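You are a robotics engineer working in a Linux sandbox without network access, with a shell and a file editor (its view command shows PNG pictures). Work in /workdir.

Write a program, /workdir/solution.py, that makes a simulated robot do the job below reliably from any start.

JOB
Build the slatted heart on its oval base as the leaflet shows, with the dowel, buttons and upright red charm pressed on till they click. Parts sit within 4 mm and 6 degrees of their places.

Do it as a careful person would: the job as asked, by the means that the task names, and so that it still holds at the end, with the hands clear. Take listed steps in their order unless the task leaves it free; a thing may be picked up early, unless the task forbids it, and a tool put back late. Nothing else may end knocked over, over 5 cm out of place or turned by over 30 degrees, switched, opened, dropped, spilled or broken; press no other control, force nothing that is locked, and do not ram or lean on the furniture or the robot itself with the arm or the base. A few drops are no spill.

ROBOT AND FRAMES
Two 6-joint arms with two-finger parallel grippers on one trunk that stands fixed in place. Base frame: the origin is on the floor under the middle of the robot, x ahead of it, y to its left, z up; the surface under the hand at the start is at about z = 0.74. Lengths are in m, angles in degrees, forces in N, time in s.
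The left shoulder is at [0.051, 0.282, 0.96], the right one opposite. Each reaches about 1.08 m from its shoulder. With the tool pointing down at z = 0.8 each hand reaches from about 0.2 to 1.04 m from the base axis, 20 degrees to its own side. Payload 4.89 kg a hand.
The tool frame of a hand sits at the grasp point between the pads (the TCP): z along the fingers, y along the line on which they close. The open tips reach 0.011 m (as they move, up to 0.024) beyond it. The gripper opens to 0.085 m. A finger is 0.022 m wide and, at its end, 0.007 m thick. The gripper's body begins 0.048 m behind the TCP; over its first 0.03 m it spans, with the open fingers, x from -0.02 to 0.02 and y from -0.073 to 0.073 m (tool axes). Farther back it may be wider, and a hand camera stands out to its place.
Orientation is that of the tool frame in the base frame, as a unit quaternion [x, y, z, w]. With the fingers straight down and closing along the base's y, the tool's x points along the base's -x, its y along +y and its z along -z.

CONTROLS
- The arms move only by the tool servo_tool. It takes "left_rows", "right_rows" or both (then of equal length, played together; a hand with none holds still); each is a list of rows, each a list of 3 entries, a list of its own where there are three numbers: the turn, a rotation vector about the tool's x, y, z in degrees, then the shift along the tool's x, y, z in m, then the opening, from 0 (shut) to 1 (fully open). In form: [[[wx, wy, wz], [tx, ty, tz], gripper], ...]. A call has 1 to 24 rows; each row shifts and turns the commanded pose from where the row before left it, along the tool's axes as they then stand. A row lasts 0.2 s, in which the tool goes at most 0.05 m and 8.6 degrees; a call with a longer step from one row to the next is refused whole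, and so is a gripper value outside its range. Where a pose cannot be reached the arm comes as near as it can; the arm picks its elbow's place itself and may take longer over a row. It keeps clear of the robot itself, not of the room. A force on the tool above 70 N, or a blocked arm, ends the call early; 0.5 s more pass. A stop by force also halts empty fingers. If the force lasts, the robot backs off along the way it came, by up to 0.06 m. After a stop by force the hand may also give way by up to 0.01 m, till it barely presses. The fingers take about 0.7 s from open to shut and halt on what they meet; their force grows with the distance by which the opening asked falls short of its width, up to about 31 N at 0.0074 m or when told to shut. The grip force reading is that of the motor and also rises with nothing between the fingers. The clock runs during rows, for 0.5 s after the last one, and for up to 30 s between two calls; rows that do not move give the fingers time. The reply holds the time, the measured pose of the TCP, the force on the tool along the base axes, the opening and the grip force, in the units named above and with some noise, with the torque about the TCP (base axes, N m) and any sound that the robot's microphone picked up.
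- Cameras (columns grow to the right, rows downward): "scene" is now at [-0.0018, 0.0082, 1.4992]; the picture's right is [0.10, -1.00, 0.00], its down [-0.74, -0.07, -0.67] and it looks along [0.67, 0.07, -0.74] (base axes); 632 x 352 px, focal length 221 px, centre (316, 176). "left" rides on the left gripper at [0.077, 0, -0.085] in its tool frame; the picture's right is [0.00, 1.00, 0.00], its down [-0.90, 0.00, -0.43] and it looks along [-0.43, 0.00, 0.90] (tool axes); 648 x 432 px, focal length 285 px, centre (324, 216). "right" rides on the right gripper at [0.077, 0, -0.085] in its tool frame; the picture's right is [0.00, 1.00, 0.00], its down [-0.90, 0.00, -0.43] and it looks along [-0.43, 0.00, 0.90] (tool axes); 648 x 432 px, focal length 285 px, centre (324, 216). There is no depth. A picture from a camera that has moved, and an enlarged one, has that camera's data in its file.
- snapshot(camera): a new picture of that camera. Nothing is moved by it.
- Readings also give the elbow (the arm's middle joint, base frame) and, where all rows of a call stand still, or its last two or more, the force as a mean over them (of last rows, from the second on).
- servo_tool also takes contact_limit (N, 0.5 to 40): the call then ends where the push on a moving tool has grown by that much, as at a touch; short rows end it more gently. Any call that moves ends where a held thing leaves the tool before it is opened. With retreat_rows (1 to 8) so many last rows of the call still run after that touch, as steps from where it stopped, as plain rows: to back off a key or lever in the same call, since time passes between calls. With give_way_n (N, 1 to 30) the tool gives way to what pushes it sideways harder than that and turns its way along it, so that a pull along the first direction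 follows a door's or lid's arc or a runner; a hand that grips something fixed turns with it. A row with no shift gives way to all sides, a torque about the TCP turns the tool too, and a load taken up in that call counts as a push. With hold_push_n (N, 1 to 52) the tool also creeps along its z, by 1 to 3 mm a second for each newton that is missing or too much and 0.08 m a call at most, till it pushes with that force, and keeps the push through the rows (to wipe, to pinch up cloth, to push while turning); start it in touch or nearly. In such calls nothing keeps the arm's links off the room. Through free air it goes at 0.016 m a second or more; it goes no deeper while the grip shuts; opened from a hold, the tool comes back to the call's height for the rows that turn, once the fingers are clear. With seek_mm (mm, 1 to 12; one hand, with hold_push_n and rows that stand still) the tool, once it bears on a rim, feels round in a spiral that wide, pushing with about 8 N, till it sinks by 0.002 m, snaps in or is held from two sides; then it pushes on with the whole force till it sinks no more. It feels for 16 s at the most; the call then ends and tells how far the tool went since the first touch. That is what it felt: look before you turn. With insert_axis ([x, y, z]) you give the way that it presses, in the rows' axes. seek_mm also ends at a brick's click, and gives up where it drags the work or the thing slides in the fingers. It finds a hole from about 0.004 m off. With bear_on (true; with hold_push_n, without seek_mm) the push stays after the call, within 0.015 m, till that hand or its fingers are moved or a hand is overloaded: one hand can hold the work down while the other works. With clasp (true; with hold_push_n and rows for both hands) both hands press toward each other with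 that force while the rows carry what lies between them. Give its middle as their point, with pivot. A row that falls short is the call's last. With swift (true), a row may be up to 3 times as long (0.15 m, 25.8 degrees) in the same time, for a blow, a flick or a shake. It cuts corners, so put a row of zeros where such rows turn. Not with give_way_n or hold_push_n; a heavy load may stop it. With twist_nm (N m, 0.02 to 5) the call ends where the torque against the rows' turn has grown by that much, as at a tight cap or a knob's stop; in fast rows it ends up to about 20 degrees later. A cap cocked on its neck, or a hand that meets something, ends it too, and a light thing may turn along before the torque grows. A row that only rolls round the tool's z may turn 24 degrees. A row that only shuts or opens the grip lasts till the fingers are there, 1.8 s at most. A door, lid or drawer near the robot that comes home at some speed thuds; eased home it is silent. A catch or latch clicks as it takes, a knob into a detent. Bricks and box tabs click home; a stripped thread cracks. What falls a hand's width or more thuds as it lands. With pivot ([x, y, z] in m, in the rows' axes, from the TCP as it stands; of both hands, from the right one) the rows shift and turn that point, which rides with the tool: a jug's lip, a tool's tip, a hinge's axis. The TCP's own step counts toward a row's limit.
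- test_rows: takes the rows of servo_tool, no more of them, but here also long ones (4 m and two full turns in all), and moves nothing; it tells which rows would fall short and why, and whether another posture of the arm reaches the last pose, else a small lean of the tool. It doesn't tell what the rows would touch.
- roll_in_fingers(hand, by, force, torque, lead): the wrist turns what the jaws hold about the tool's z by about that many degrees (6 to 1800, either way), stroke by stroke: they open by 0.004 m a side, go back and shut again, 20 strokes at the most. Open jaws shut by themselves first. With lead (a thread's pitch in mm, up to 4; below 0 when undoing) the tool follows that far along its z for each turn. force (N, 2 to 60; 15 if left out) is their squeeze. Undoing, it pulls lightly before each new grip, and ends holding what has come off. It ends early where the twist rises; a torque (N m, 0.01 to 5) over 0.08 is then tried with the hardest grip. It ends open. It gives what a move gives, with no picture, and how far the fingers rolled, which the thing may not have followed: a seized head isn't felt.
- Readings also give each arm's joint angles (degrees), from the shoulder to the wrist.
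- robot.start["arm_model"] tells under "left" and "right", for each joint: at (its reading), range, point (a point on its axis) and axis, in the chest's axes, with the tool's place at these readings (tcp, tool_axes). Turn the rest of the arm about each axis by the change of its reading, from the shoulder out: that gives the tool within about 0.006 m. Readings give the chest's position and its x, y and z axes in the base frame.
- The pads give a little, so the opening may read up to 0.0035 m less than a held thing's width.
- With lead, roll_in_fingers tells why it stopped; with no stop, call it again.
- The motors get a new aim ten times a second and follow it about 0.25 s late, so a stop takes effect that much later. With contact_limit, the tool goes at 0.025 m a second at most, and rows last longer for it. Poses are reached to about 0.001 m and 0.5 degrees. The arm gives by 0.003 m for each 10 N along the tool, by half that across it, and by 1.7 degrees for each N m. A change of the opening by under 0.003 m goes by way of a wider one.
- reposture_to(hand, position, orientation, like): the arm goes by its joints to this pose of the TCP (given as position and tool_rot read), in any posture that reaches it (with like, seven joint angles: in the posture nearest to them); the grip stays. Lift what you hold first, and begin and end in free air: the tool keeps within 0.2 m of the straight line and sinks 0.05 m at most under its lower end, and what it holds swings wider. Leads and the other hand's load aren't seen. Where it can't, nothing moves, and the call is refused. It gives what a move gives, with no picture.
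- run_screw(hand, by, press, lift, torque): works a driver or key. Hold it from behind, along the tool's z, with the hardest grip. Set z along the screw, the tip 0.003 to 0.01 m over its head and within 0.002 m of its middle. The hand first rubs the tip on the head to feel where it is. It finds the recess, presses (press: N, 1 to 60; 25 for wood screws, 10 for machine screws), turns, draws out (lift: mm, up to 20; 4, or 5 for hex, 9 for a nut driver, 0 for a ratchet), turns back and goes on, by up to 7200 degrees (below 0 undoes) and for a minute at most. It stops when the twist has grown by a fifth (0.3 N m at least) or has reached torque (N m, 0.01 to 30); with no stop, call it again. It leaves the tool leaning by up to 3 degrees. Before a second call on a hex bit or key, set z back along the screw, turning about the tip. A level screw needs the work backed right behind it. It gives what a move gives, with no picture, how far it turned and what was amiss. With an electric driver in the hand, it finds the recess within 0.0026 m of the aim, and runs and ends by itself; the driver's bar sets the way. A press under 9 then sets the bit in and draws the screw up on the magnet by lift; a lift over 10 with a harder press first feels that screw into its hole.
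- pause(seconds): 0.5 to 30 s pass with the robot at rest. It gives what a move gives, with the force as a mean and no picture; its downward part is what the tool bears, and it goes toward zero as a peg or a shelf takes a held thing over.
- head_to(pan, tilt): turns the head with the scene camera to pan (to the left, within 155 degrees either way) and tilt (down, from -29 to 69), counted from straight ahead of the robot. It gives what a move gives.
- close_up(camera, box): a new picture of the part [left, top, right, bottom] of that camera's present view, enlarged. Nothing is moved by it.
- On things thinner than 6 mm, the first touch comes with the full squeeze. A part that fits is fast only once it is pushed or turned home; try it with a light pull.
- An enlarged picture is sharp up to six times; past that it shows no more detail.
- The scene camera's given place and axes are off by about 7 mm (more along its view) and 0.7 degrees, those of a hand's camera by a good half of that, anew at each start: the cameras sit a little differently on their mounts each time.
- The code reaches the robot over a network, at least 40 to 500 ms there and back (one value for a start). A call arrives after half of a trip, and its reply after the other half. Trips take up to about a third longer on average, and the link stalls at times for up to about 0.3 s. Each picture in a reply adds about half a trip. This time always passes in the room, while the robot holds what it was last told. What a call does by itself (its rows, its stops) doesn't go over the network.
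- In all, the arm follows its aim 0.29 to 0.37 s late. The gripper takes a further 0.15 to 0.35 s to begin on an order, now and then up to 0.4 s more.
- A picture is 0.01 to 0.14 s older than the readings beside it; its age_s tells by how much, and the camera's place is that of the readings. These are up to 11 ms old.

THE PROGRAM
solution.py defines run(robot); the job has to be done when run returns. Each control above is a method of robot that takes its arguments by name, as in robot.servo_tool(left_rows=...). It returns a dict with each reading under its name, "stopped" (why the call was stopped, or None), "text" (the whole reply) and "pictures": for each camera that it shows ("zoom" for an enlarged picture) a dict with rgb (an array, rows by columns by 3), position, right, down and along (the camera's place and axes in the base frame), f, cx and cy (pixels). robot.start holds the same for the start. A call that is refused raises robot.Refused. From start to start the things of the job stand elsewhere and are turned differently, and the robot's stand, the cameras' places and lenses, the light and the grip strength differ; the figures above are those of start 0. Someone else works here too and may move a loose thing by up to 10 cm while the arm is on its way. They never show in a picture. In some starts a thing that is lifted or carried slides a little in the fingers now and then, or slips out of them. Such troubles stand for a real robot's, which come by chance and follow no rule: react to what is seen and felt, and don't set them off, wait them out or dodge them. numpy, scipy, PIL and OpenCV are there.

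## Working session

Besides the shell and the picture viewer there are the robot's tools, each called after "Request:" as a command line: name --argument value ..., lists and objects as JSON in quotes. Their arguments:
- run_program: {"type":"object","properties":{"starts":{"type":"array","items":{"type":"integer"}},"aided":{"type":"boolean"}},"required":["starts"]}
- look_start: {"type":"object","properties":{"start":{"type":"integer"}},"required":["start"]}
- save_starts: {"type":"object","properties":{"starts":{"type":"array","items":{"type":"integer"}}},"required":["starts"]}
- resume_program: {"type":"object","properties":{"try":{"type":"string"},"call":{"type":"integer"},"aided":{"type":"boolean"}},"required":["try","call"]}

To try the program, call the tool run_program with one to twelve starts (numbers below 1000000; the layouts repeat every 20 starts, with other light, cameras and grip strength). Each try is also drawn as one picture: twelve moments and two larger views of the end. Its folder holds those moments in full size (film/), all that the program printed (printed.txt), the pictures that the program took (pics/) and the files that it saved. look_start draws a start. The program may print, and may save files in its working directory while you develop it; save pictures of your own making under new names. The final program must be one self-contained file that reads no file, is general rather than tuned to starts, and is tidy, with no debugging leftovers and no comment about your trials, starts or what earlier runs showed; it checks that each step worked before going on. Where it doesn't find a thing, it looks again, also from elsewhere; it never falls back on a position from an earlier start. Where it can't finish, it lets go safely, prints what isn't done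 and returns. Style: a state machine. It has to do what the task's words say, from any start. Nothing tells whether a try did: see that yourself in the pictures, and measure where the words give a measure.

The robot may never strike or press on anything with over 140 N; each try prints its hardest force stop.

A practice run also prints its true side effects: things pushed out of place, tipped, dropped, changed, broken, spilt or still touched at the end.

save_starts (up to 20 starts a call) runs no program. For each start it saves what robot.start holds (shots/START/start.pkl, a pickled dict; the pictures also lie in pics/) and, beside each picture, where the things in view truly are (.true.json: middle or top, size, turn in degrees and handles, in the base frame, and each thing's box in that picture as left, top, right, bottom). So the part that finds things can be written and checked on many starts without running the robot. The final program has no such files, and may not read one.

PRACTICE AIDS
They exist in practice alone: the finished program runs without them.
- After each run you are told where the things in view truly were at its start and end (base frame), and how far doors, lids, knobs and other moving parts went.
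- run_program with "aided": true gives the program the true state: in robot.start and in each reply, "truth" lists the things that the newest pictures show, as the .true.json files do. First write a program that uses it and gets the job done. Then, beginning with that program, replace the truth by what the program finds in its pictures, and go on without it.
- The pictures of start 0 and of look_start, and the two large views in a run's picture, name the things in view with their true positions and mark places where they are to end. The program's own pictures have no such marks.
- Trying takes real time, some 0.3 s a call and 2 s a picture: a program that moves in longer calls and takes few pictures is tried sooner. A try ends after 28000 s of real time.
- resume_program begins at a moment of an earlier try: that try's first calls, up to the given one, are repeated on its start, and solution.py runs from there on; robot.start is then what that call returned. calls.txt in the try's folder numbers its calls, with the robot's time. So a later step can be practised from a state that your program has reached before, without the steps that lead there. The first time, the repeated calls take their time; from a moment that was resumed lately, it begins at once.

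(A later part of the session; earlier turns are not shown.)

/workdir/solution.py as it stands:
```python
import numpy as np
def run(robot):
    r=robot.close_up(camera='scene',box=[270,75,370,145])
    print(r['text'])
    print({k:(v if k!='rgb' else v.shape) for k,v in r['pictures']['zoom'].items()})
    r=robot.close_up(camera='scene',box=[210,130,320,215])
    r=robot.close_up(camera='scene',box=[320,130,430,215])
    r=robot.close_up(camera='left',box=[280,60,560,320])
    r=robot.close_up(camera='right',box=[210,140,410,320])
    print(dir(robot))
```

View /workdir/pics/sheet1.png

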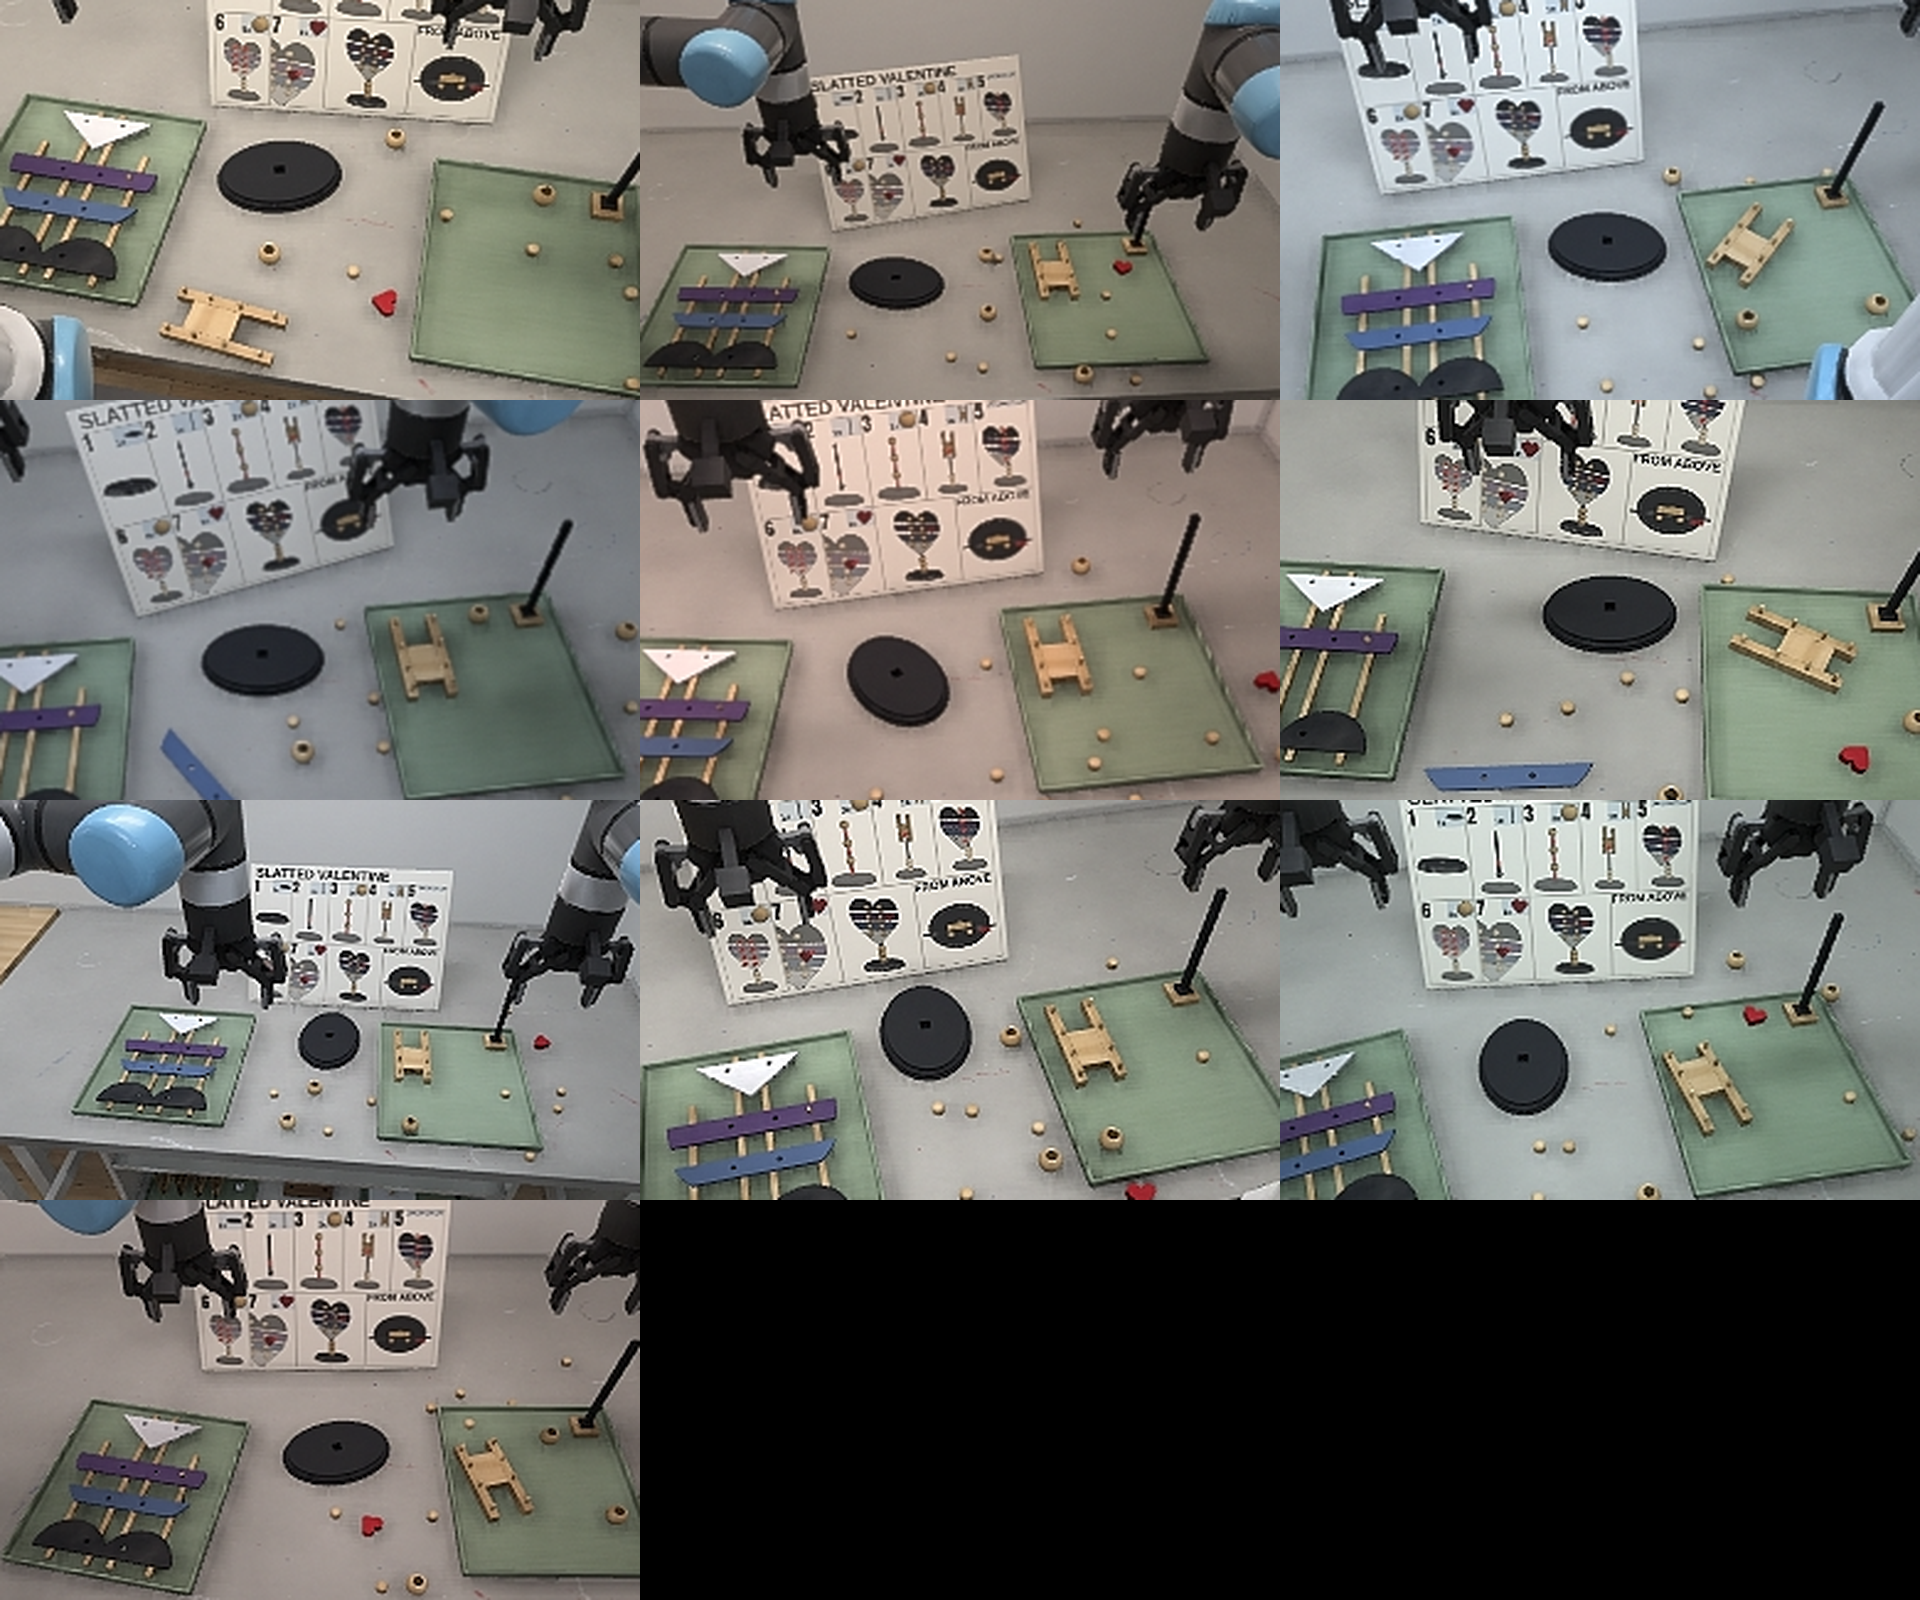

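```bash
cd /workdir; mkdir -p dev; cat > dev/truth_table.py <<'E'
import json,pickle
for i in range(20):
    t=json.load(open(f'shots/{i}/pics/000_scene.true.json'))['things']
    s=pickle.load(open(f'shots/{i}/start.pkl','rb'))
    out=[]
    for o in t:
        if o['name'] in('wooden button','large bead'): continue
        out.append(f"{o['name'].split()[0]}:{o['centre'][0]:.2f},{o['centre'][1]:.2f},{o['foot_top_z'][0]:.3f},{o['yaw']:.0f}")
    print(i,len(t),' '.join(out))
    b=[o['centre'] for o in t if o['name'] in('wooden button','large bead')]
    import numpy as np
    b=np.array(b);print('    small',b.min(0),b.max(0), 'tilts',set(o['tilt'] for o in t), s['left_position'],s['right_position'],s['chest position'])
import collections
sz=collections.defaultdict(set)
for i in range(20):
    for o in json.load(open(f'shots/{i}/pics/000_scene.true.json'))['things']: sz[o['name']].add(tuple(o['size']))
print(dict(sz))
E
python3 dev/truth_table.py; python3 -c "import cv2,scipy,numpy;print(cv2.__version__,scipy.__version__,numpy.__version__)"; pip list 2>/dev/null | head -30
```

```text
0 16 oval:0.71,0.04,0.740,173 batten:0.71,-0.17,0.745,73 white:0.77,0.33,0.753,-95 blue:0.63,0.34,0.753,-95 purple:0.69,0.34,0.753,-95 black:0.56,0.35,0.753,-95 square:0.80,-0.34,0.745,-90
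    small [ 0.517 -0.398  0.747] [ 0.948 -0.014  0.757] tilts {0} [0.5836, 0.2503, 1.0136] [0.513, -0.2262, 1.0832] [0.0001, 0.0002, 0.9601]
1 16 oval:0.54,-0.02,0.740,157 batten:0.32,-0.07,0.740,-91 white:0.51,0.29,0.753,-91 blue:0.37,0.29,0.753,-91 purple:0.43,0.29,0.753,-91 black:0.30,0.30,0.753,-91 square:0.55,-0.39,0.745,-90
    small [ 0.396 -0.466  0.747] [ 0.71  -0.172  0.757] tilts {0} [0.5503, 0.1065, 1.0358] [0.5501, -0.3969, 0.9906] [-0.0002, 0.0, 0.9599]
2 16 oval:0.35,0.04,0.740,-114 batten:0.57,0.02,0.740,1 white:0.51,0.32,0.753,-93 blue:0.38,0.32,0.753,-93 purple:0.44,0.32,0.753,-93 black:0.31,0.33,0.753,-93 square:0.55,-0.39,0.745,-90 red:0.55,-0.21,0.745,33 slat:0.41,0.32,0.740,-93 heart:0.78,0.05,0.740,-102
    small [ 0.245 -0.421  0.747] [ 0.64  -0.111  0.757] tilts {0} [0.5773, 0.2857, 1.0183] [0.67, -0.237, 1.0336] [-0.0001, 0.0002, 0.9599]
3 16 oval:0.81,0.02,0.740,171 batten:0.84,-0.17,0.745,-90 white:0.88,0.36,0.753,-98 blue:0.75,0.38,0.753,-98 purple:0.78,0.16,0.740,8 black:0.68,0.39,0.753,-98 square:0.90,-0.34,0.745,-90
    small [ 0.594 -0.421  0.747] [1.027 0.055 0.757] tilts {0} [0.6586, 0.2904, 1.0767] [0.5784, -0.3095, 1.063] [-0.0, -0.0001, 0.96]
4 16 oval:0.85,0.05,0.740,-87 batten:0.68,-0.02,0.740,-104 white:0.89,0.35,0.753,-103 blue:0.75,0.38,0.753,-103 purple:0.81,0.36,0.753,-103 black:0.69,0.39,0.753,-103 square:0.90,-0.34,0.745,-90
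    small [ 0.603 -0.43   0.747] [1.056 0.096 0.752] tilts {0} [0.7067, 0.3074, 1.0141] [0.6537, -0.2924, 0.9974] [-0.0001, 0.0002, 0.96]
5 16 oval:0.64,-0.12,0.740,-103 batten:0.58,-0.37,0.745,103 white:0.64,0.19,0.753,-90 blue:0.35,0.16,0.740,90 purple:0.51,0.03,0.740,1 black:0.44,0.19,0.753,-90 square:0.65,-0.49,0.745,-90
    small [ 0.381 -0.474  0.747] [ 0.84  -0.021  0.757] tilts {0} [0.5462, 0.1251, 1.075] [0.5239, -0.4614, 1.0753] [0.0, -0.0002, 0.9601]
6 16 oval:0.79,0.02,0.740,103 batten:0.81,-0.25,0.745,-147 white:0.85,0.31,0.753,-93 blue:0.71,0.32,0.753,-93 purple:0.78,0.31,0.753,-93 black:0.64,0.32,0.753,-93 square:0.85,-0.39,0.745,-90
    small [ 0.54  -0.503  0.747] [0.915 0.103 0.757] tilts {0} [0.6674, 0.2466, 1.0665] [0.5494, -0.2916, 1.0441] [-0.0, -0.0001, 0.96]
7 16 oval:0.80,0.01,0.740,-176 batten:0.71,-0.16,0.745,83 white:0.80,0.34,0.753,-94 blue:0.66,0.34,0.753,-94 purple:0.72,0.34,0.753,-94 black:0.59,0.35,0.753,-94 square:0.80,-0.34,0.745,-90
    small [ 0.55  -0.485  0.747] [0.822 0.061 0.757] tilts {0} [0.582, 0.1639, 1.0818] [0.6607, -0.4117, 0.985] [0.0001, -0.0002, 0.9602]
8 16 oval:0.60,0.05,0.740,-89 batten:0.61,-0.21,0.745,82 white:0.62,0.35,0.753,-95 blue:0.43,0.07,0.740,-144 purple:0.52,0.33,0.753,97 black:0.42,0.37,0.753,-95 square:0.65,-0.34,0.745,-90 red:0.47,-0.19,0.745,61
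    small [ 0.517 -0.458  0.747] [ 0.797 -0.074  0.757] tilts {0} [0.6237, 0.298, 1.066] [0.6258, -0.3075, 1.0447] [0.0001, -0.0001, 0.96]
9 16 oval:0.72,0.02,0.740,78 batten:0.53,0.06,0.740,-104 white:0.71,0.30,0.753,-95 blue:0.58,0.31,0.753,-95 purple:0.64,0.30,0.753,-95 black:0.51,0.32,0.753,-95 square:0.75,-0.39,0.745,-90
    small [ 0.529 -0.412  0.747] [ 0.852 -0.106  0.757] tilts {0} [0.6876, 0.3245, 1.0436] [0.6661, -0.3299, 1.0297] [-0.0, -0.0, 0.96]
10 16 oval:0.53,0.16,0.740,-72 batten:0.28,0.17,0.740,173 white:0.55,0.42,0.753,-91 blue:0.41,0.42,0.753,-91 purple:0.47,0.42,0.753,-91 black:0.34,0.42,0.753,-91 square:0.55,-0.29,0.745,-90
    small [ 0.243 -0.389  0.747] [0.62  0.14  0.757] tilts {0, 180} [0.4937, 0.4083, 1.0259] [0.5547, -0.0803, 1.0027] [0.0, -0.0001, 0.9599]
11 16 oval:0.69,0.05,0.740,79 batten:0.69,-0.23,0.745,-90 white:0.73,0.32,0.753,-94 blue:0.60,0.33,0.753,-94 purple:0.66,0.33,0.753,-94 black:0.53,0.34,0.753,-94 square:0.75,-0.41,0.745,-90
    small [ 0.45  -0.321  0.747] [0.835 0.126 0.752] tilts {0} [0.6967, 0.1761, 0.9832] [0.5326, -0.3212, 1.0121] [-0.0001, -0.0001, 0.9601]
12 16 oval:0.51,-0.13,0.740,-104 batten:0.48,-0.34,0.745,-136 white:0.53,0.14,0.753,-90 blue:0.40,0.14,0.753,-90 purple:0.46,0.14,0.753,-90 black:0.33,0.14,0.753,-90 square:0.55,-0.49,0.745,-90 heart:0.77,-0.01,0.740,-89 button:0.43,-0.40,0.740,-90
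    small [ 0.345 -0.617  0.747] [ 0.632 -0.076  0.757] tilts {0} [0.5569, 0.0621, 1.0759] [0.5814, -0.5468, 1.0387] [-0.0, -0.0, 0.96]
13 16 oval:0.52,0.00,0.740,-95 batten:0.49,-0.22,0.745,-90 white:0.52,0.32,0.753,-91 blue:0.33,0.09,0.740,-146 purple:0.45,0.33,0.753,-91 black:0.31,0.33,0.753,-91 square:0.55,-0.39,0.745,-90 red:0.25,-0.21,0.740,-76
    small [ 0.241 -0.525  0.747] [ 0.57  -0.003  0.757] tilts {0} [0.5724, 0.2795, 1.0648] [0.5303, -0.1813, 0.9962] [-0.0002, -0.0001, 0.9599]
14 16 oval:0.58,0.00,0.740,27 batten:0.59,-0.22,0.745,-90 white:0.63,0.29,0.753,-98 blue:0.49,0.32,0.753,-98 purple:0.55,0.31,0.753,-98 black:0.42,0.33,0.753,-98 square:0.65,-0.39,0.745,-90
    small [ 0.345 -0.473  0.747] [0.776 0.041 0.752] tilts {0} [0.5463, 0.1261, 1.074] [0.6525, -0.3137, 1.0249] [0.0, 0.0001, 0.9602]
15 16 oval:0.54,0.01,0.740,-86 batten:0.49,-0.22,0.745,-27 white:0.55,0.38,0.753,-91 blue:0.30,0.12,0.740,-84 purple:0.47,0.38,0.753,-91 black:0.34,0.38,0.753,-91 square:0.55,-0.34,0.745,-90
    small [ 0.253 -0.42   0.747] [0.608 0.127 0.757] tilts {0} [0.5497, 0.1087, 0.9906] [0.6879, -0.4055, 1.0681] [-0.0001, -0.0002, 0.9598]
16 16 oval:0.83,0.05,0.740,175 batten:0.79,-0.12,0.745,-90 white:0.84,0.35,0.753,-91 blue:0.70,0.35,0.753,-91 purple:0.77,0.35,0.753,-91 black:0.64,0.36,0.753,-91 square:0.85,-0.29,0.745,-90
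    small [ 0.584 -0.397  0.747] [0.722 0.139 0.757] tilts {0} [0.5372, 0.1602, 1.0807] [0.6124, -0.2636, 1.054] [-0.0001, -0.0001, 0.9599]
17 16 oval:0.61,-0.12,0.740,174 batten:0.54,-0.32,0.745,-90 white:0.57,0.13,0.753,-89 blue:0.44,0.12,0.753,-89 purple:0.50,0.12,0.753,-89 black:0.37,0.12,0.753,-89 square:0.60,-0.49,0.745,-90
    small [ 0.295 -0.469  0.747] [ 0.688 -0.083  0.757] tilts {0} [0.5576, 0.0565, 1.0354] [0.5745, -0.4713, 0.9875] [0.0002, -0.0001, 0.9599]
18 16 oval:0.57,-0.02,0.740,177 batten:0.48,-0.26,0.745,99 white:0.58,0.27,0.753,-79 blue:0.45,0.24,0.753,-79 purple:0.51,0.26,0.753,-79 black:0.38,0.23,0.753,-79 square:0.60,-0.44,0.745,-90 red:0.60,-0.37,0.745,-127
    small [ 0.336 -0.5    0.747] [ 0.731 -0.028  0.752] tilts {0} [0.6031, 0.149, 1.0406] [0.5451, -0.3206, 1.0385] [0.0, -0.0001, 0.96]
19 16 oval:0.55,-0.03,0.740,-75 batten:0.49,-0.27,0.745,104 white:0.57,0.26,0.753,-101 blue:0.44,0.28,0.753,-101 purple:0.50,0.27,0.753,-101 black:0.37,0.30,0.753,-101 square:0.60,-0.44,0.745,-90
    small [ 0.309 -0.452  0.747] [ 0.762 -0.03   0.757] tilts {0} [0.5856, 0.1583, 1.0063] [0.5868, -0.3498, 1.0213] [-0.0, -0.0002, 0.9598]
{'oval base': {(0.176, 0.128, 0.019)}, 'large bead': {(0.03, 0.028, 0.023)}, 'batten frame': {(0.068, 0.141, 0.032)}, 'white slat': {(0.135, 0.061, 0.006)}, 'blue slat': {(0.193, 0.028, 0.006)}, 'purple slat': {(0.209, 0.031, 0.014)}, 'black slat': {(0.206, 0.053, 0.006)}, 'square dowel': {(0.022, 0.022, 0.199)}, 'wooden button': {(0.016, 0.015, 0.013)}, 'red heart charm': {(0.034, 0.031, 0.013)}, 'slat tray': {(0.28, 0.32, 0.016)}, 'heart leaflet': {(0.42, 0.193, 0.265)}, 'button tray': {(0.28, 0.32, 0.017)}}
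4.12.0 1.16.1 2.3.5
```

```bash
cd /workdir; python3 - <<'E'
import json
for i in (10,2,12):
    for o in json.load(open(f'shots/{i}/pics/000_scene.true.json'))['things']:
        if o['tilt'] or 'tray' in o['name'] or 'leaf' in o['name']: print(i,o)
E
cat > dev/lib0.py <<'E'
import numpy as np
from scipy.spatial.transform import Rotation as Rot
def Rx(a): return Rot.from_euler('x',a,degrees=True).as_matrix()
def Ry(a): return Rot.from_euler('y',a,degrees=True).as_matrix()
def Rz(a): return Rot.from_euler('z',a,degrees=True).as_matrix()
DOWN=np.diag([-1.,1,-1])
CAM=np.array([0.077,0,-0.085])
class Dev:
    def __init__(s,robot):
        s.r=robot; s.last=robot.start
        s.g={h:min(1,s.last[h+'_finger_gap']/0.085) for h in('left','right')}
    def pose(s,h):
        return np.array(s.last[h+'_position']),Rot.from_quat(s.last[h+'_tool_rot']).as_matrix()
    def rows(s,h,p,R,g=None,v=0.04,w=8,start=None):
        p0,R0=start or s.pose(h)
        if R is None:R=R0
        if p is None:p=p0
        p=np.array(p,float)
        rv=Rot.from_matrix(R0.T@R).as_rotvec()
        n=int(max(1,np.ceil(np.linalg.norm(p-p0)/v),np.ceil(np.degrees(np.linalg.norm(rv))/w)))
        if g is not None:s.g[h]=g
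        out=[];Rc=R0
        for i in range(n):
            out.append([np.degrees(rv/n).tolist(),(Rc.T@(p-p0)/n).tolist(),float(s.g[h])])
            Rc=Rc@Rot.from_rotvec(rv/n).as_matrix()
        return out
    def servo(s,**kw):
        s.last=s.r.servo_tool(**kw); return s.last
    def move(s,h,p=None,R=None,g=None,v=0.04,w=8,**kw):
        rows=s.rows(h,p,R,g,v,w)
        for i in range(0,len(rows),24):
            s.servo(**{h+'_rows':rows[i:i+24]},**kw)
            if s.last['stopped']: print('stopped',s.last['stopped']);break
        pp,RR=s.pose(h)
        print(f"t={s.last['time']} {h} at {pp.round(4)} err {None if p is None else (1000*(pp-p)).round(1)} rot err {None if R is None else np.degrees(Rot.from_matrix(R.T@RR).as_rotvec()).round(2)} F {s.last[h+'_wrist_force']} gap {s.last[h+'_finger_gap']} q {s.last[h+'_joint angles']}")
        return s.last
    def grip(s,h,g):
        s.g[h]=g
        s.servo(**{h+'_rows':[[[0,0,0],[0,0,0],g]]})
        print('grip',h,g,s.last[h+'_finger_gap'],s.last[h+'_grip_force'],s.last[h+'_wrist_force'])
    def zoom(s,cam,P,half,pic=None):
        pic=pic or s.r.snapshot(camera=cam)['pictures'][cam]
        u,v,d=project(pic,P)
        hw=half*pic['f']/d; H,W=pic['rgb'].shape[:2]; hh=hw*H/W
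        box=[max(0,u-hw),max(0,v-hh),min(W,u+hw),min(H,v+hh)]
        return s.r.close_up(camera=cam,box=[int(round(b)) for b in box])['pictures']['zoom']
def project(pic,P):
    d=np.array(P)-pic['position'];z=d@pic['along']
    return pic['cx']+pic['f']*(d@pic['right'])/z,pic['cy']+pic['f']*(d@pic['down'])/z,z
def tcp_for_cam(C,R): return np.array(C)-R@CAM
E
cat > dev/e1.py <<'E'
def run(robot):
    d=Dev(robot)
    # leaflet from the left hand camera
    R=Ry(-35)@DOWN
    d.move('left',[0.70,0.2,1.08],R)
    r=d.move('left',[0.76,0.06,1.0],R)
    print(r['text']); print(r['pictures'].keys())
    pic=robot.snapshot(camera='left')['pictures']['left']
    for cx in (170,270,370,470):
        for cy in (70,140,210,280):
            pass
    d.move('left',[0.72,0.06,1.05],R)
    d.move('left',[0.55,0.3,1.05],DOWN)
    # head camera closeups
    robot.head_to(pan=3,tilt=33)
    pic=robot.snapshot(camera='scene')['pictures']['scene']
E
cat dev/lib0.py dev/e1.py > solution.py
```

```text
10 {'name': 'large bead', 'centre': [0.62, 0.004, 0.752], 'size': [0.03, 0.028, 0.023], 'yaw': -16.0, 'tilt': 180, 'foot_top_z': [0.74, 0.763], 'box': [346, 115, 355, 124]}
2 {'name': 'slat tray', 'centre': [0.413, 0.321, 0.748], 'size': [0.28, 0.32, 0.016], 'yaw': -93.0, 'tilt': 0, 'foot_top_z': [0.74, 0.756], 'box': [167, 150, 269, 233]}
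2 {'name': 'heart leaflet', 'centre': [0.778, 0.053, 0.873], 'size': [0.42, 0.193, 0.265], 'yaw': -102.0, 'tilt': 0, 'foot_top_z': [0.74, 1.005], 'box': [246, 45, 359, 140]}
12 {'name': 'heart leaflet', 'centre': [0.769, -0.009, 0.873], 'size': [0.42, 0.193, 0.265], 'yaw': -89.0, 'tilt': 0, 'foot_top_z': [0.74, 1.005], 'box': [209, 44, 338, 143]}
12 {'name': 'button tray', 'centre': [0.435, -0.395, 0.748], 'size': [0.28, 0.32, 0.017], 'yaw': -90.0, 'tilt': 0, 'foot_top_z': [0.74, 0.757], 'box': [351, 134, 448, 220]}
```

Request:
run_program --starts '[0]'

```text
start 0: the program ran to its end; ended at 10 s after 7 calls; force stops 0; side effects: none; picture: runs/003_start0/film.png
truly, at the start (base frame, m): oval base middle [0.709, 0.045, 0.749], turned 173.0 degrees; large bead middle [0.658, -0.363, 0.757], turned -70.0 degrees; large bead middle [0.863, -0.278, 0.752], turned 15.0 degrees; large bead middle [0.517, -0.05, 0.752], turned 122.0 degrees; batten frame middle [0.715, -0.169, 0.761], turned 73.0 degrees; white slat middle [0.766, 0.333, 0.756], turned -95.0 degrees; blue slat middle [0.631, 0.345, 0.756], turned -95.0 degrees; purple slat middle [0.692, 0.339, 0.76], turned -95.0 degrees; black slat middle [0.561, 0.351, 0.756], turned -95.0 degrees; square dowel middle [0.8, -0.34, 0.844], turned -90.0 degrees; wooden button middle [0.864, -0.043, 0.747], turned 93.0 degrees; wooden button middle [0.56, -0.322, 0.752], turned -54.0 degrees; wooden button middle [0.733, -0.398, 0.747], turned -170.0 degrees; wooden button middle [0.948, -0.344, 0.747], turned -29.0 degrees; wooden button middle [0.826, -0.219, 0.752], turned -159.0 degrees; wooden button middle [0.589, -0.014, 0.747], turned -173.0 degrees
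truly, at the end (base frame, m): oval base middle [0.709, 0.045, 0.749], turned 173.0 degrees; large bead middle [0.658, -0.363, 0.757], turned -70.0 degrees; large bead middle [0.863, -0.278, 0.752], turned 15.0 degrees; large bead middle [0.517, -0.05, 0.752], turned 122.0 degrees; batten frame middle [0.715, -0.169, 0.761], turned 73.0 degrees; white slat middle [0.766, 0.333, 0.756], turned -95.0 degrees; blue slat middle [0.631, 0.345, 0.756], turned -95.0 degrees; purple slat middle [0.692, 0.339, 0.76], turned -95.0 degrees; black slat middle [0.561, 0.351, 0.756], turned -95.0 degrees; square dowel middle [0.8, -0.34, 0.844], turned -90.0 degrees; wooden button middle [0.864, -0.043, 0.747], turned 93.0 degrees; wooden button middle [0.56, -0.322, 0.752], turned -54.0 degrees; wooden button middle [0.733, -0.398, 0.747], turned -170.0 degrees; wooden button middle [0.948, -0.344, 0.747], turned -29.0 degrees; wooden button middle [0.826, -0.219, 0.752], turned -159.0 degrees; wooden button middle [0.589, -0.014, 0.747], turned -173.0 degrees
t=1.8 left at [0.7003 0.1996 1.0805] err [ 0.3 -0.4  0.5] rot err [ 0.07  0.09 -0.14] F [0.2, 0.4, -0.2] gap 0.0852 q [9.5, 12.0, 0.0, 101.0, 147.5, 95.3, 8.0]
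t=3.6 left at [0.7598 0.0608 0.9997] err [-0.2  0.8 -0.3] rot err [-0.07  0.09 -0.22] F [0.8, 0.7, 0.2] gap 0.0852 q [21.0, 31.3, 0.0, 86.0, 150.4, 101.9, 17.7]
time: 3.6
left_position: [0.7598, 0.0608, 0.9997]
left_tool_rot: [-0.002, 0.954, 0.0, 0.3]
left_wrist_force: [0.8, 0.7, 0.2]
left_moment: [0.0, -0.02, 0.04]
left_finger_gap: 0.0852
left_grip_force: 0.1
left_joint angles: [21.0, 31.3, 0.0, 86.0, 150.4, 101.9, 17.7]
left_elbow: [0.2652, 0.3344, 1.3221]
right_position: [0.5129, -0.2261, 1.0832]
right_tool_rot: [0.0, 1.0, 0.0, 0.0]
right_wrist_force: [-0.1, 0.1, -0.2]
right_moment: [0.01, 0.0, 0.01]
right_finger_gap: 0.0851
right_grip_force: 0.2
right_joint angles: [7.4, -1.8, 0.0, 100.6, 98.8, 90.0, 7.4]
right_elbow: [0.0459, -0.4158, 1.3882]
left joints allow a turn about the tool's z of: [190.0, -150.0]
chest position: [0.0001, 0.0002, 0.9601]
chest axes: [[1.0, -0.0001, 0.0], [0.0001, 1.0, -0.0001], [0.0, 0.0001, 1.0]]
head pan, tilt: [5.6, 47.7]
dict_keys([])
t=5.2 left at [0.7201 0.0608 1.0493] err [ 0.1  0.8 -0.7] rot err [ 0.14 -0.17  0.44] F [0.1, 0.4, -0.1] gap 0.0852 q [22.3, 24.1, 0.0, 89.2, 146.5, 102.5, 18.0]
t=7.7 left at [0.5493 0.2991 1.0502] err [-0.7 -0.9  0.2] rot err [ 0.34 -0.34 -0.34] F [1.1, -0.5, -0.4] gap 0.0852 q [-1.7, 0.5, 0.0, 103.3, 104.0, 89.7, -1.4]
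```

```bash
cd /workdir; ls runs/003_start0/pics; cat runs/003_start0/calls.txt
```

```text
000_left.json
000_left.png
000_right.json
000_right.png
000_scene.json
000_scene.png
003_left.json
003_left.png
008_scene.json
008_scene.png
1 1.8 s servo_tool
2 3.6 s servo_tool
3 3.9 s snapshot
4 5.2 s servo_tool
5 7.7 s servo_tool
6 9.1 s head_to
7 9.4 s snapshot
```

View /workdir/runs/003_start0/pics/003_left.png

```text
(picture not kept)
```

```bash
cd /workdir; cat > dev/e2.py <<'E'
from PIL import Image
def sv(name,pic):
    import pickle
    pickle.dump(pic,open(name+'.pkl','wb'))
def run(robot):
    d=Dev(robot)
    R=Ry(-35)@DOWN
    d.move('left',[0.70,0.2,1.08],R)
    d.move('left',[0.76,0.06,1.0],R)
    def cu(cam,box,name): sv(name,robot.close_up(camera=cam,box=box)['pictures']['zoom'])
    cu('left',[195,142,355,249],'L0'); cu('left',[355,142,515,249],'L1')
    d.move('left',[0.76,0.06,1.08],R)
    pic=robot.snapshot(camera='left')['pictures']['left']; sv('Lall',pic)
    cu('left',[195,175,355,282],'L2'); cu('left',[345,175,505,282],'L3')
    d.move('left',[0.6,0.3,1.05],DOWN)
    # parts
    def look(h,P,dist,half,name,R=DOWN):
        P=np.array(P)
        al=R@np.array([-0.43+0.12,0,0.9]); al/=np.linalg.norm(al)
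        al=R@np.array([-0.2,0,0.98])
        d.move(h,tcp_for_cam(P-al*dist,R),R)
        pic=robot.snapshot(camera=h)['pictures'][h]
        sv(name,d.zoom(h,P,half,pic))
    look('left',[0.561,0.351,0.759],0.22,0.12,'black')
    look('left',[0.631,0.345,0.759],0.22,0.12,'blue')
    look('left',[0.692,0.339,0.759],0.22,0.12,'purple')
    look('left',[0.766,0.333,0.759],0.22,0.12,'white')
    d.move('left',[0.6,0.3,1.05],DOWN)
    look('right',[0.715,-0.169,0.765],0.2,0.11,'frame')
    look('right',[0.709,0.045,0.759],0.22,0.14,'base')
    look('right',[0.709,0.045,0.759],0.16,0.03,'basehole')
    look('right',[0.517,-0.05,0.76],0.16,0.03,'bead')
    look('right',[0.589,-0.014,0.75],0.16,0.03,'button')
    # side views
    Rs=Ry(-30)@DOWN
    look('right',[0.709,0.045,0.759],0.22,0.12,'base_s',Rs)
    look('right',[0.589,-0.014,0.75],0.2,0.03,'button_s',Rs)
    look('right',[0.715,-0.169,0.765],0.22,0.09,'frame_s',Rz(-17)@Ry(-40)@DOWN)
    look('right',[0.715,-0.169,0.765],0.22,0.04,'frame_s2',Rz(-17)@Ry(-40)@DOWN)
    look('right',[0.8,-0.34,0.76],0.24,0.05,'dowel_s',Ry(-40)@DOWN)
    look('right',[0.73,-0.32,0.755],0.22,0.05,'charm_s',Ry(-40)@DOWN)
    d.move('right',[0.6,-0.3,1.05],DOWN)
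    look('right',[0.73,-0.32,0.755],0.22,0.05,'charm')
E
cat dev/lib0.py dev/e2.py > solution.py
```

```text
(no output)
```

Request:
run_program --starts '[0]'

```text
start 0: the program ran to its end; ended at 54 s after 59 calls; force stops 0; side effects: none; picture: runs/004_start0/film.png
truly, at the start (base frame, m): oval base middle [0.709, 0.045, 0.749], turned 173.0 degrees; large bead middle [0.658, -0.363, 0.757], turned -70.0 degrees; large bead middle [0.863, -0.278, 0.752], turned 15.0 degrees; large bead middle [0.517, -0.05, 0.752], turned 122.0 degrees; batten frame middle [0.715, -0.169, 0.761], turned 73.0 degrees; white slat middle [0.766, 0.333, 0.756], turned -95.0 degrees; blue slat middle [0.631, 0.345, 0.756], turned -95.0 degrees; purple slat middle [0.692, 0.339, 0.76], turned -95.0 degrees; black slat middle [0.561, 0.351, 0.756], turned -95.0 degrees; square dowel middle [0.8, -0.34, 0.844], turned -90.0 degrees; wooden button middle [0.864, -0.043, 0.747], turned 93.0 degrees; wooden button middle [0.56, -0.322, 0.752], turned -54.0 degrees; wooden button middle [0.733, -0.398, 0.747], turned -170.0 degrees; wooden button middle [0.948, -0.344, 0.747], turned -29.0 degrees; wooden button middle [0.826, -0.219, 0.752], turned -159.0 degrees; wooden button middle [0.589, -0.014, 0.747], turned -173.0 degrees
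truly, at the end (base frame, m): oval base middle [0.709, 0.045, 0.749], turned 173.0 degrees; large bead middle [0.658, -0.363, 0.757], turned -70.0 degrees; large bead middle [0.863, -0.278, 0.752], turned 15.0 degrees; large bead middle [0.517, -0.05, 0.752], turned 122.0 degrees; batten frame middle [0.715, -0.169, 0.761], turned 73.0 degrees; white slat middle [0.766, 0.333, 0.756], turned -95.0 degrees; blue slat middle [0.631, 0.345, 0.756], turned -95.0 degrees; purple slat middle [0.692, 0.339, 0.76], turned -95.0 degrees; black slat middle [0.561, 0.351, 0.756], turned -95.0 degrees; square dowel middle [0.8, -0.34, 0.844], turned -90.0 degrees; wooden button middle [0.864, -0.043, 0.747], turned 93.0 degrees; wooden button middle [0.733, -0.398, 0.747], turned -170.0 degrees; wooden button middle [0.948, -0.344, 0.747], turned -29.0 degrees; wooden button middle [0.826, -0.219, 0.752], turned -159.0 degrees; wooden button middle [0.747, -0.473, 0.747], turned 60.0 degrees; red heart charm middle [0.726, -0.313, 0.751], turned -41.0 degrees
[-4.7, 30.4, 0.0, 89.4, 120.0, 89.8, -4.5]
t=17.5 left at [0.7988 0.3331 0.8902] err [-0.2  0.1  0.6] rot err [ 0.23 -0.23 -0.34] F [-0.1, 0.0, -0.3] gap 0.0852 q [-3.7, 39.6, 0.0, 73.8, 113.6, 89.8, -3.5]
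t=20.6 left at [0.6016 0.301  1.05  ] err [1.6 1.  0. ] rot err [-0.34 -0.11  0.23] F [0.2, 1.0, -0.4] gap 0.0852 q [-1.4, 7.6, 0.0, 95.6, 103.3, 90.3, -1.7]
t=23.2 right at [ 0.7507 -0.169   0.876 ] err [-1.3  0.  -0. ] rot err [0.   0.23 0.  ] F [-0.5, -0.4, -0.2] gap 0.0851 q [9.5, 39.5, 0.0, 76.2, 115.5, 90.0, 9.5]
t=26.0 right at [0.7418 0.0451 0.889 ] err [-0.2  0.1 -0.6] rot err [0.23 0.   0.  ] F [-0.2, 0.9, -0.4] gap 0.0851 q [25.0, 51.7, 0.0, 51.8, 103.4, 90.1, 25.0]
t=28.0 right at [0.754  0.0449 0.8315] err [ 0.  -0.1  0.7] rot err [0. 0. 0.] F [0.3, 0.0, -0.3] gap 0.0851 q [24.6, 56.1, 0.0, 52.2, 108.3, 90.0, 24.6]
t=30.9 right at [ 0.5628 -0.0493  0.8323] err [0.8 0.7 0.5] rot err [-0.23 -0.34  0.  ] F [-0.9, 0.0, 1.5] gap 0.0851 q [24.0, 29.8, 0.0, 100.9, 131.0, 89.9, 24.0]
t=33.1 right at [ 0.633  -0.0141  0.821 ] err [-1.  -0.1 -0.8] rot err [0.11 0.23 0.  ] F [0.1, -0.3, -1.0] gap 0.0851 q [24.3, 39.4, 0.0, 85.7, 124.8, 90.0, 24.3]
t=35.4 right at [0.6729 0.044  0.8885] err [ 0.6 -1.  -0.1] rot err [-0.22 -0.27  0.06] F [-0.1, 0.5, -0.1] gap 0.0851 q [31.9, 38.2, 0.0, 89.7, 154.3, 105.3, 28.3]
t=37.9 right at [ 0.5648 -0.0134  0.8643] err [-0.7  0.6 -0.3] rot err [-0.03 -0.27 -0.11] F [0.5, -0.4, 1.1] gap 0.0851 q [32.8, 28.7, 0.0, 112.0, 166.7, 105.8, 29.0]
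t=40.5 right at [ 0.6594 -0.1527  0.8857] err [ 0.5 -0.9 -0.6] rot err [0.14 0.65 0.3 ] F [0.6, -0.5, -0.4] gap 0.0851 q [20.5, 29.8, 0.0, 112.7, 175.5, 112.8, 31.0]
t=42.2 right at [ 0.659  -0.1514  0.8859] err [ 0.1  0.4 -0.4] rot err [ 0.03 -0.09 -0.37] F [-0.3, -1.3, 0.0] gap 0.0851 q [20.8, 30.0, 0.0, 112.9, 176.5, 113.4, 30.3]
t=45.0 right at [ 0.725  -0.3406  0.8945] err [-0.7 -0.6  0.8] rot err [ 0.11 -0.13 -0.04] F [0.0, 0.3, 0.3] gap 0.0851 q [-6.2, 27.5, 0.0, 117.5, 185.0, 86.2, -4.7]
t=47.0 right at [ 0.6714 -0.3195  0.8773] err [0.1 0.5 1. ] rot err [ 0.29 -0.13  0.14] F [0.3, -0.1, -0.7] gap 0.0851 q [-4.1, 25.7, 0.0, 125.9, 191.7, 87.6, -3.0]
t=50.8 right at [ 0.6006 -0.3003  1.0482] err [ 0.6 -0.3 -1.8] rot err [-0.23  0.23  0.  ] F [0.4, -0.8, 0.1] gap 0.0851 q [-1.6, 7.6, 0.0, 95.7, 103.2, 89.8, -1.6]
t=53.6 right at [ 0.7619 -0.3211  0.8867] err [-1.1 -1.1  1.1] rot err [ 0.23 -0.34  0.  ] F [0.0, -0.9, 0.1] gap 0.0851 q [-2.8, 35.4, 0.0, 81.7, 117.5, 90.2, -2.8]
```

```bash
cd /workdir; ls runs/004_start0 ; cat > dev/mont.py <<'E'
import sys,pickle,glob,os
from PIL import Image,ImageDraw
import numpy as np
# usage: mont.py out cols [opts] files...
out=sys.argv[1];cols=int(sys.argv[2]);fs=sys.argv[3:]
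rot=False;sc=1;gam=1
while fs[0].startswith('-'):
    o=fs.pop(0)
    if o=='-r':rot=True
    elif o.startswith('-s'):sc=float(o[2:])
    elif o.startswith('-g'):gam=float(o[2:])
ims=[]
for f in fs:
    im=Image.fromarray(pickle.load(open(f,'rb'))['rgb']) if f.endswith('pkl') else Image.open(f).convert('RGB')
    if gam!=1: im=Image.fromarray((255*(np.asarray(im)/255.)**gam).astype('uint8'))
    if rot:im=im.rotate(180)
    if sc!=1: im=im.resize((int(im.width*sc),int(im.height*sc)),Image.LANCZOS)
    ImageDraw.Draw(im).text((3,3),os.path.basename(f),fill=(255,255,0))
    ims.append(im)
w=max(i.width for i in ims);h=max(i.height for i in ims)
W=Image.new('RGB',(w*cols,h*((len(ims)+cols-1)//cols)))
for k,i in enumerate(ims):W.paste(i,((k%cols)*w,(k//cols)*h))
W.save('pics/'+out+'.png')
E
D=runs/004_start0; python3 dev/mont.py m 2 -r -s1.3 -g0.75 $D/L3.pkl $D/L2.pkl $D/L1.pkl $D/L0.pkl
```

```text
L0.pkl
L1.pkl
L2.pkl
L3.pkl
Lall.pkl
base.pkl
base_s.pkl
basehole.pkl
bead.pkl
black.pkl
blue.pkl
button.pkl
button_s.pkl
calls.txt
charm.pkl
charm_s.pkl
dowel_s.pkl
film
film.png
frame.pkl
frame_s.pkl
frame_s2.pkl
pics
printed.txt
purple.pkl
solution.py
white.pkl
```

View /workdir/pics/m.png

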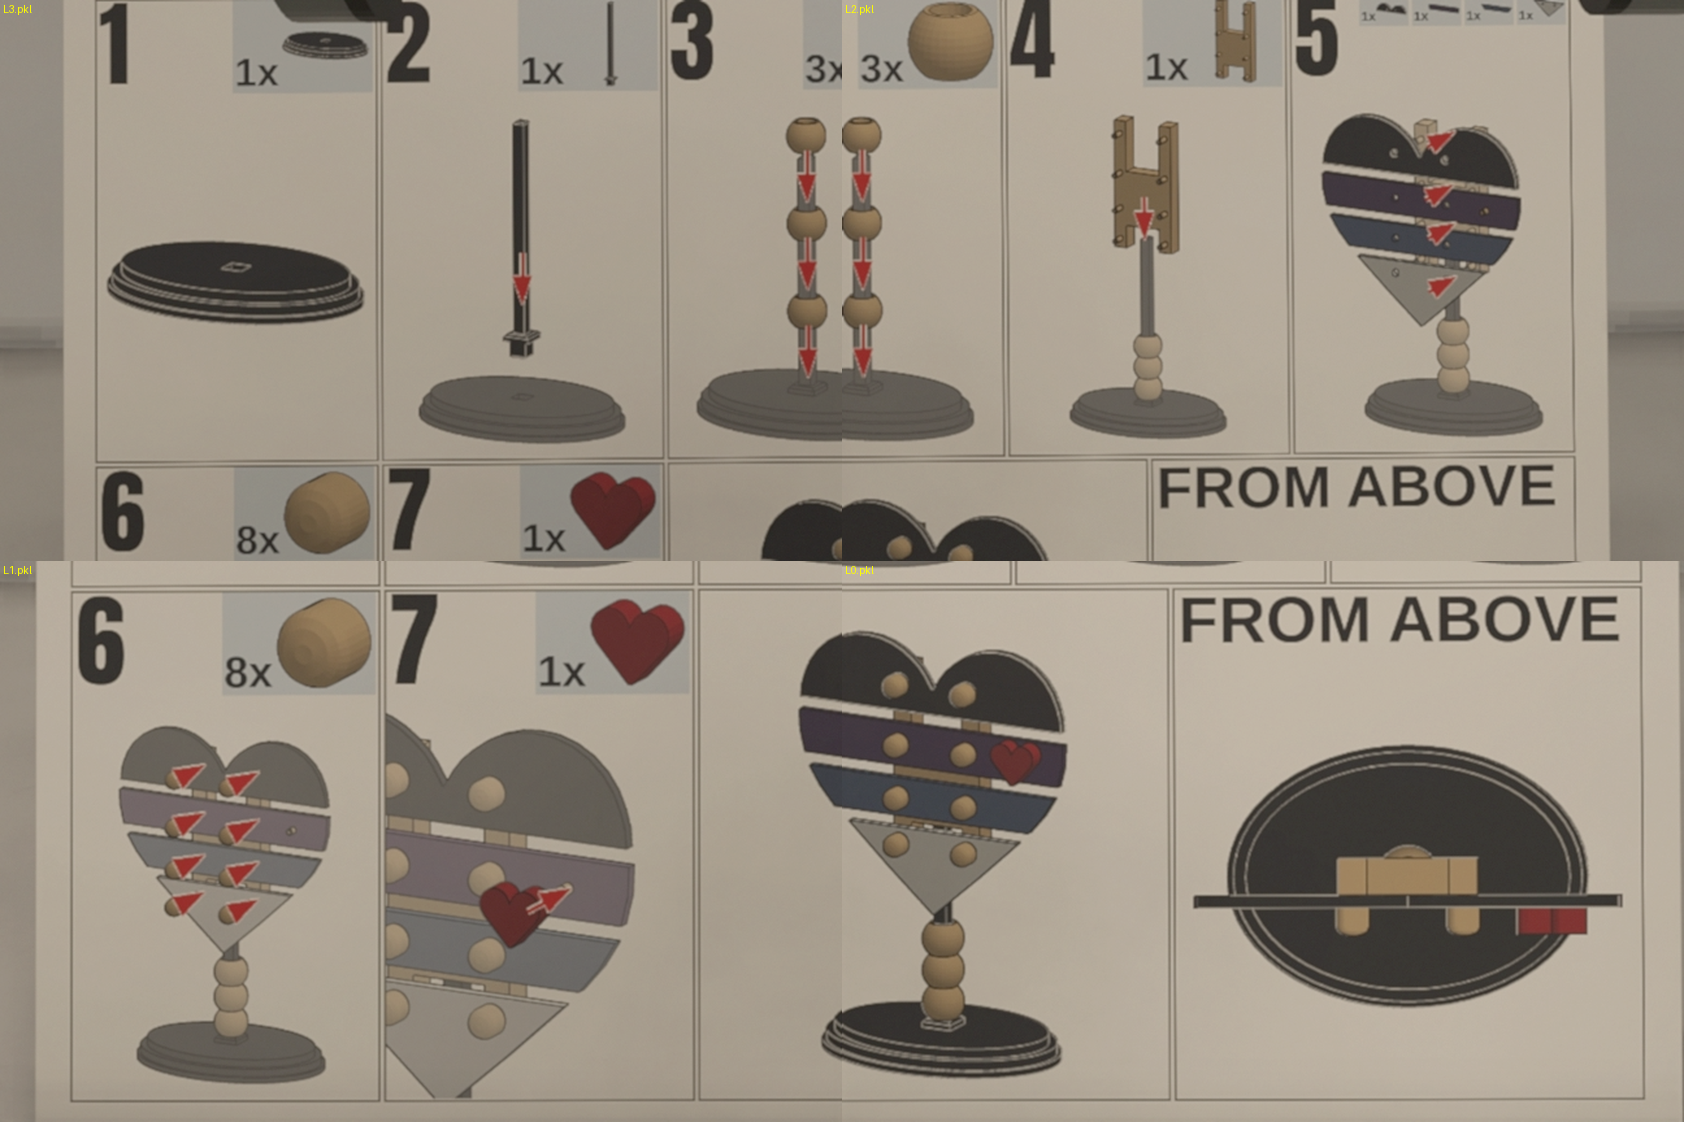

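```bash
cd /workdir; D=runs/004_start0; python3 dev/mont.py m 3 -g0.7 $D/black.pkl $D/blue.pkl $D/purple.pkl $D/white.pkl $D/frame.pkl $D/base.pkl; python3 dev/mont.py m2 3 -r -g0.7 $D/basehole.pkl $D/bead.pkl $D/button_s.pkl $D/base_s.pkl $D/frame_s.pkl $D/frame_s2.pkl $D/dowel_s.pkl $D/charm_s.pkl $D/charm.pkl
```

```text
(no output)
```

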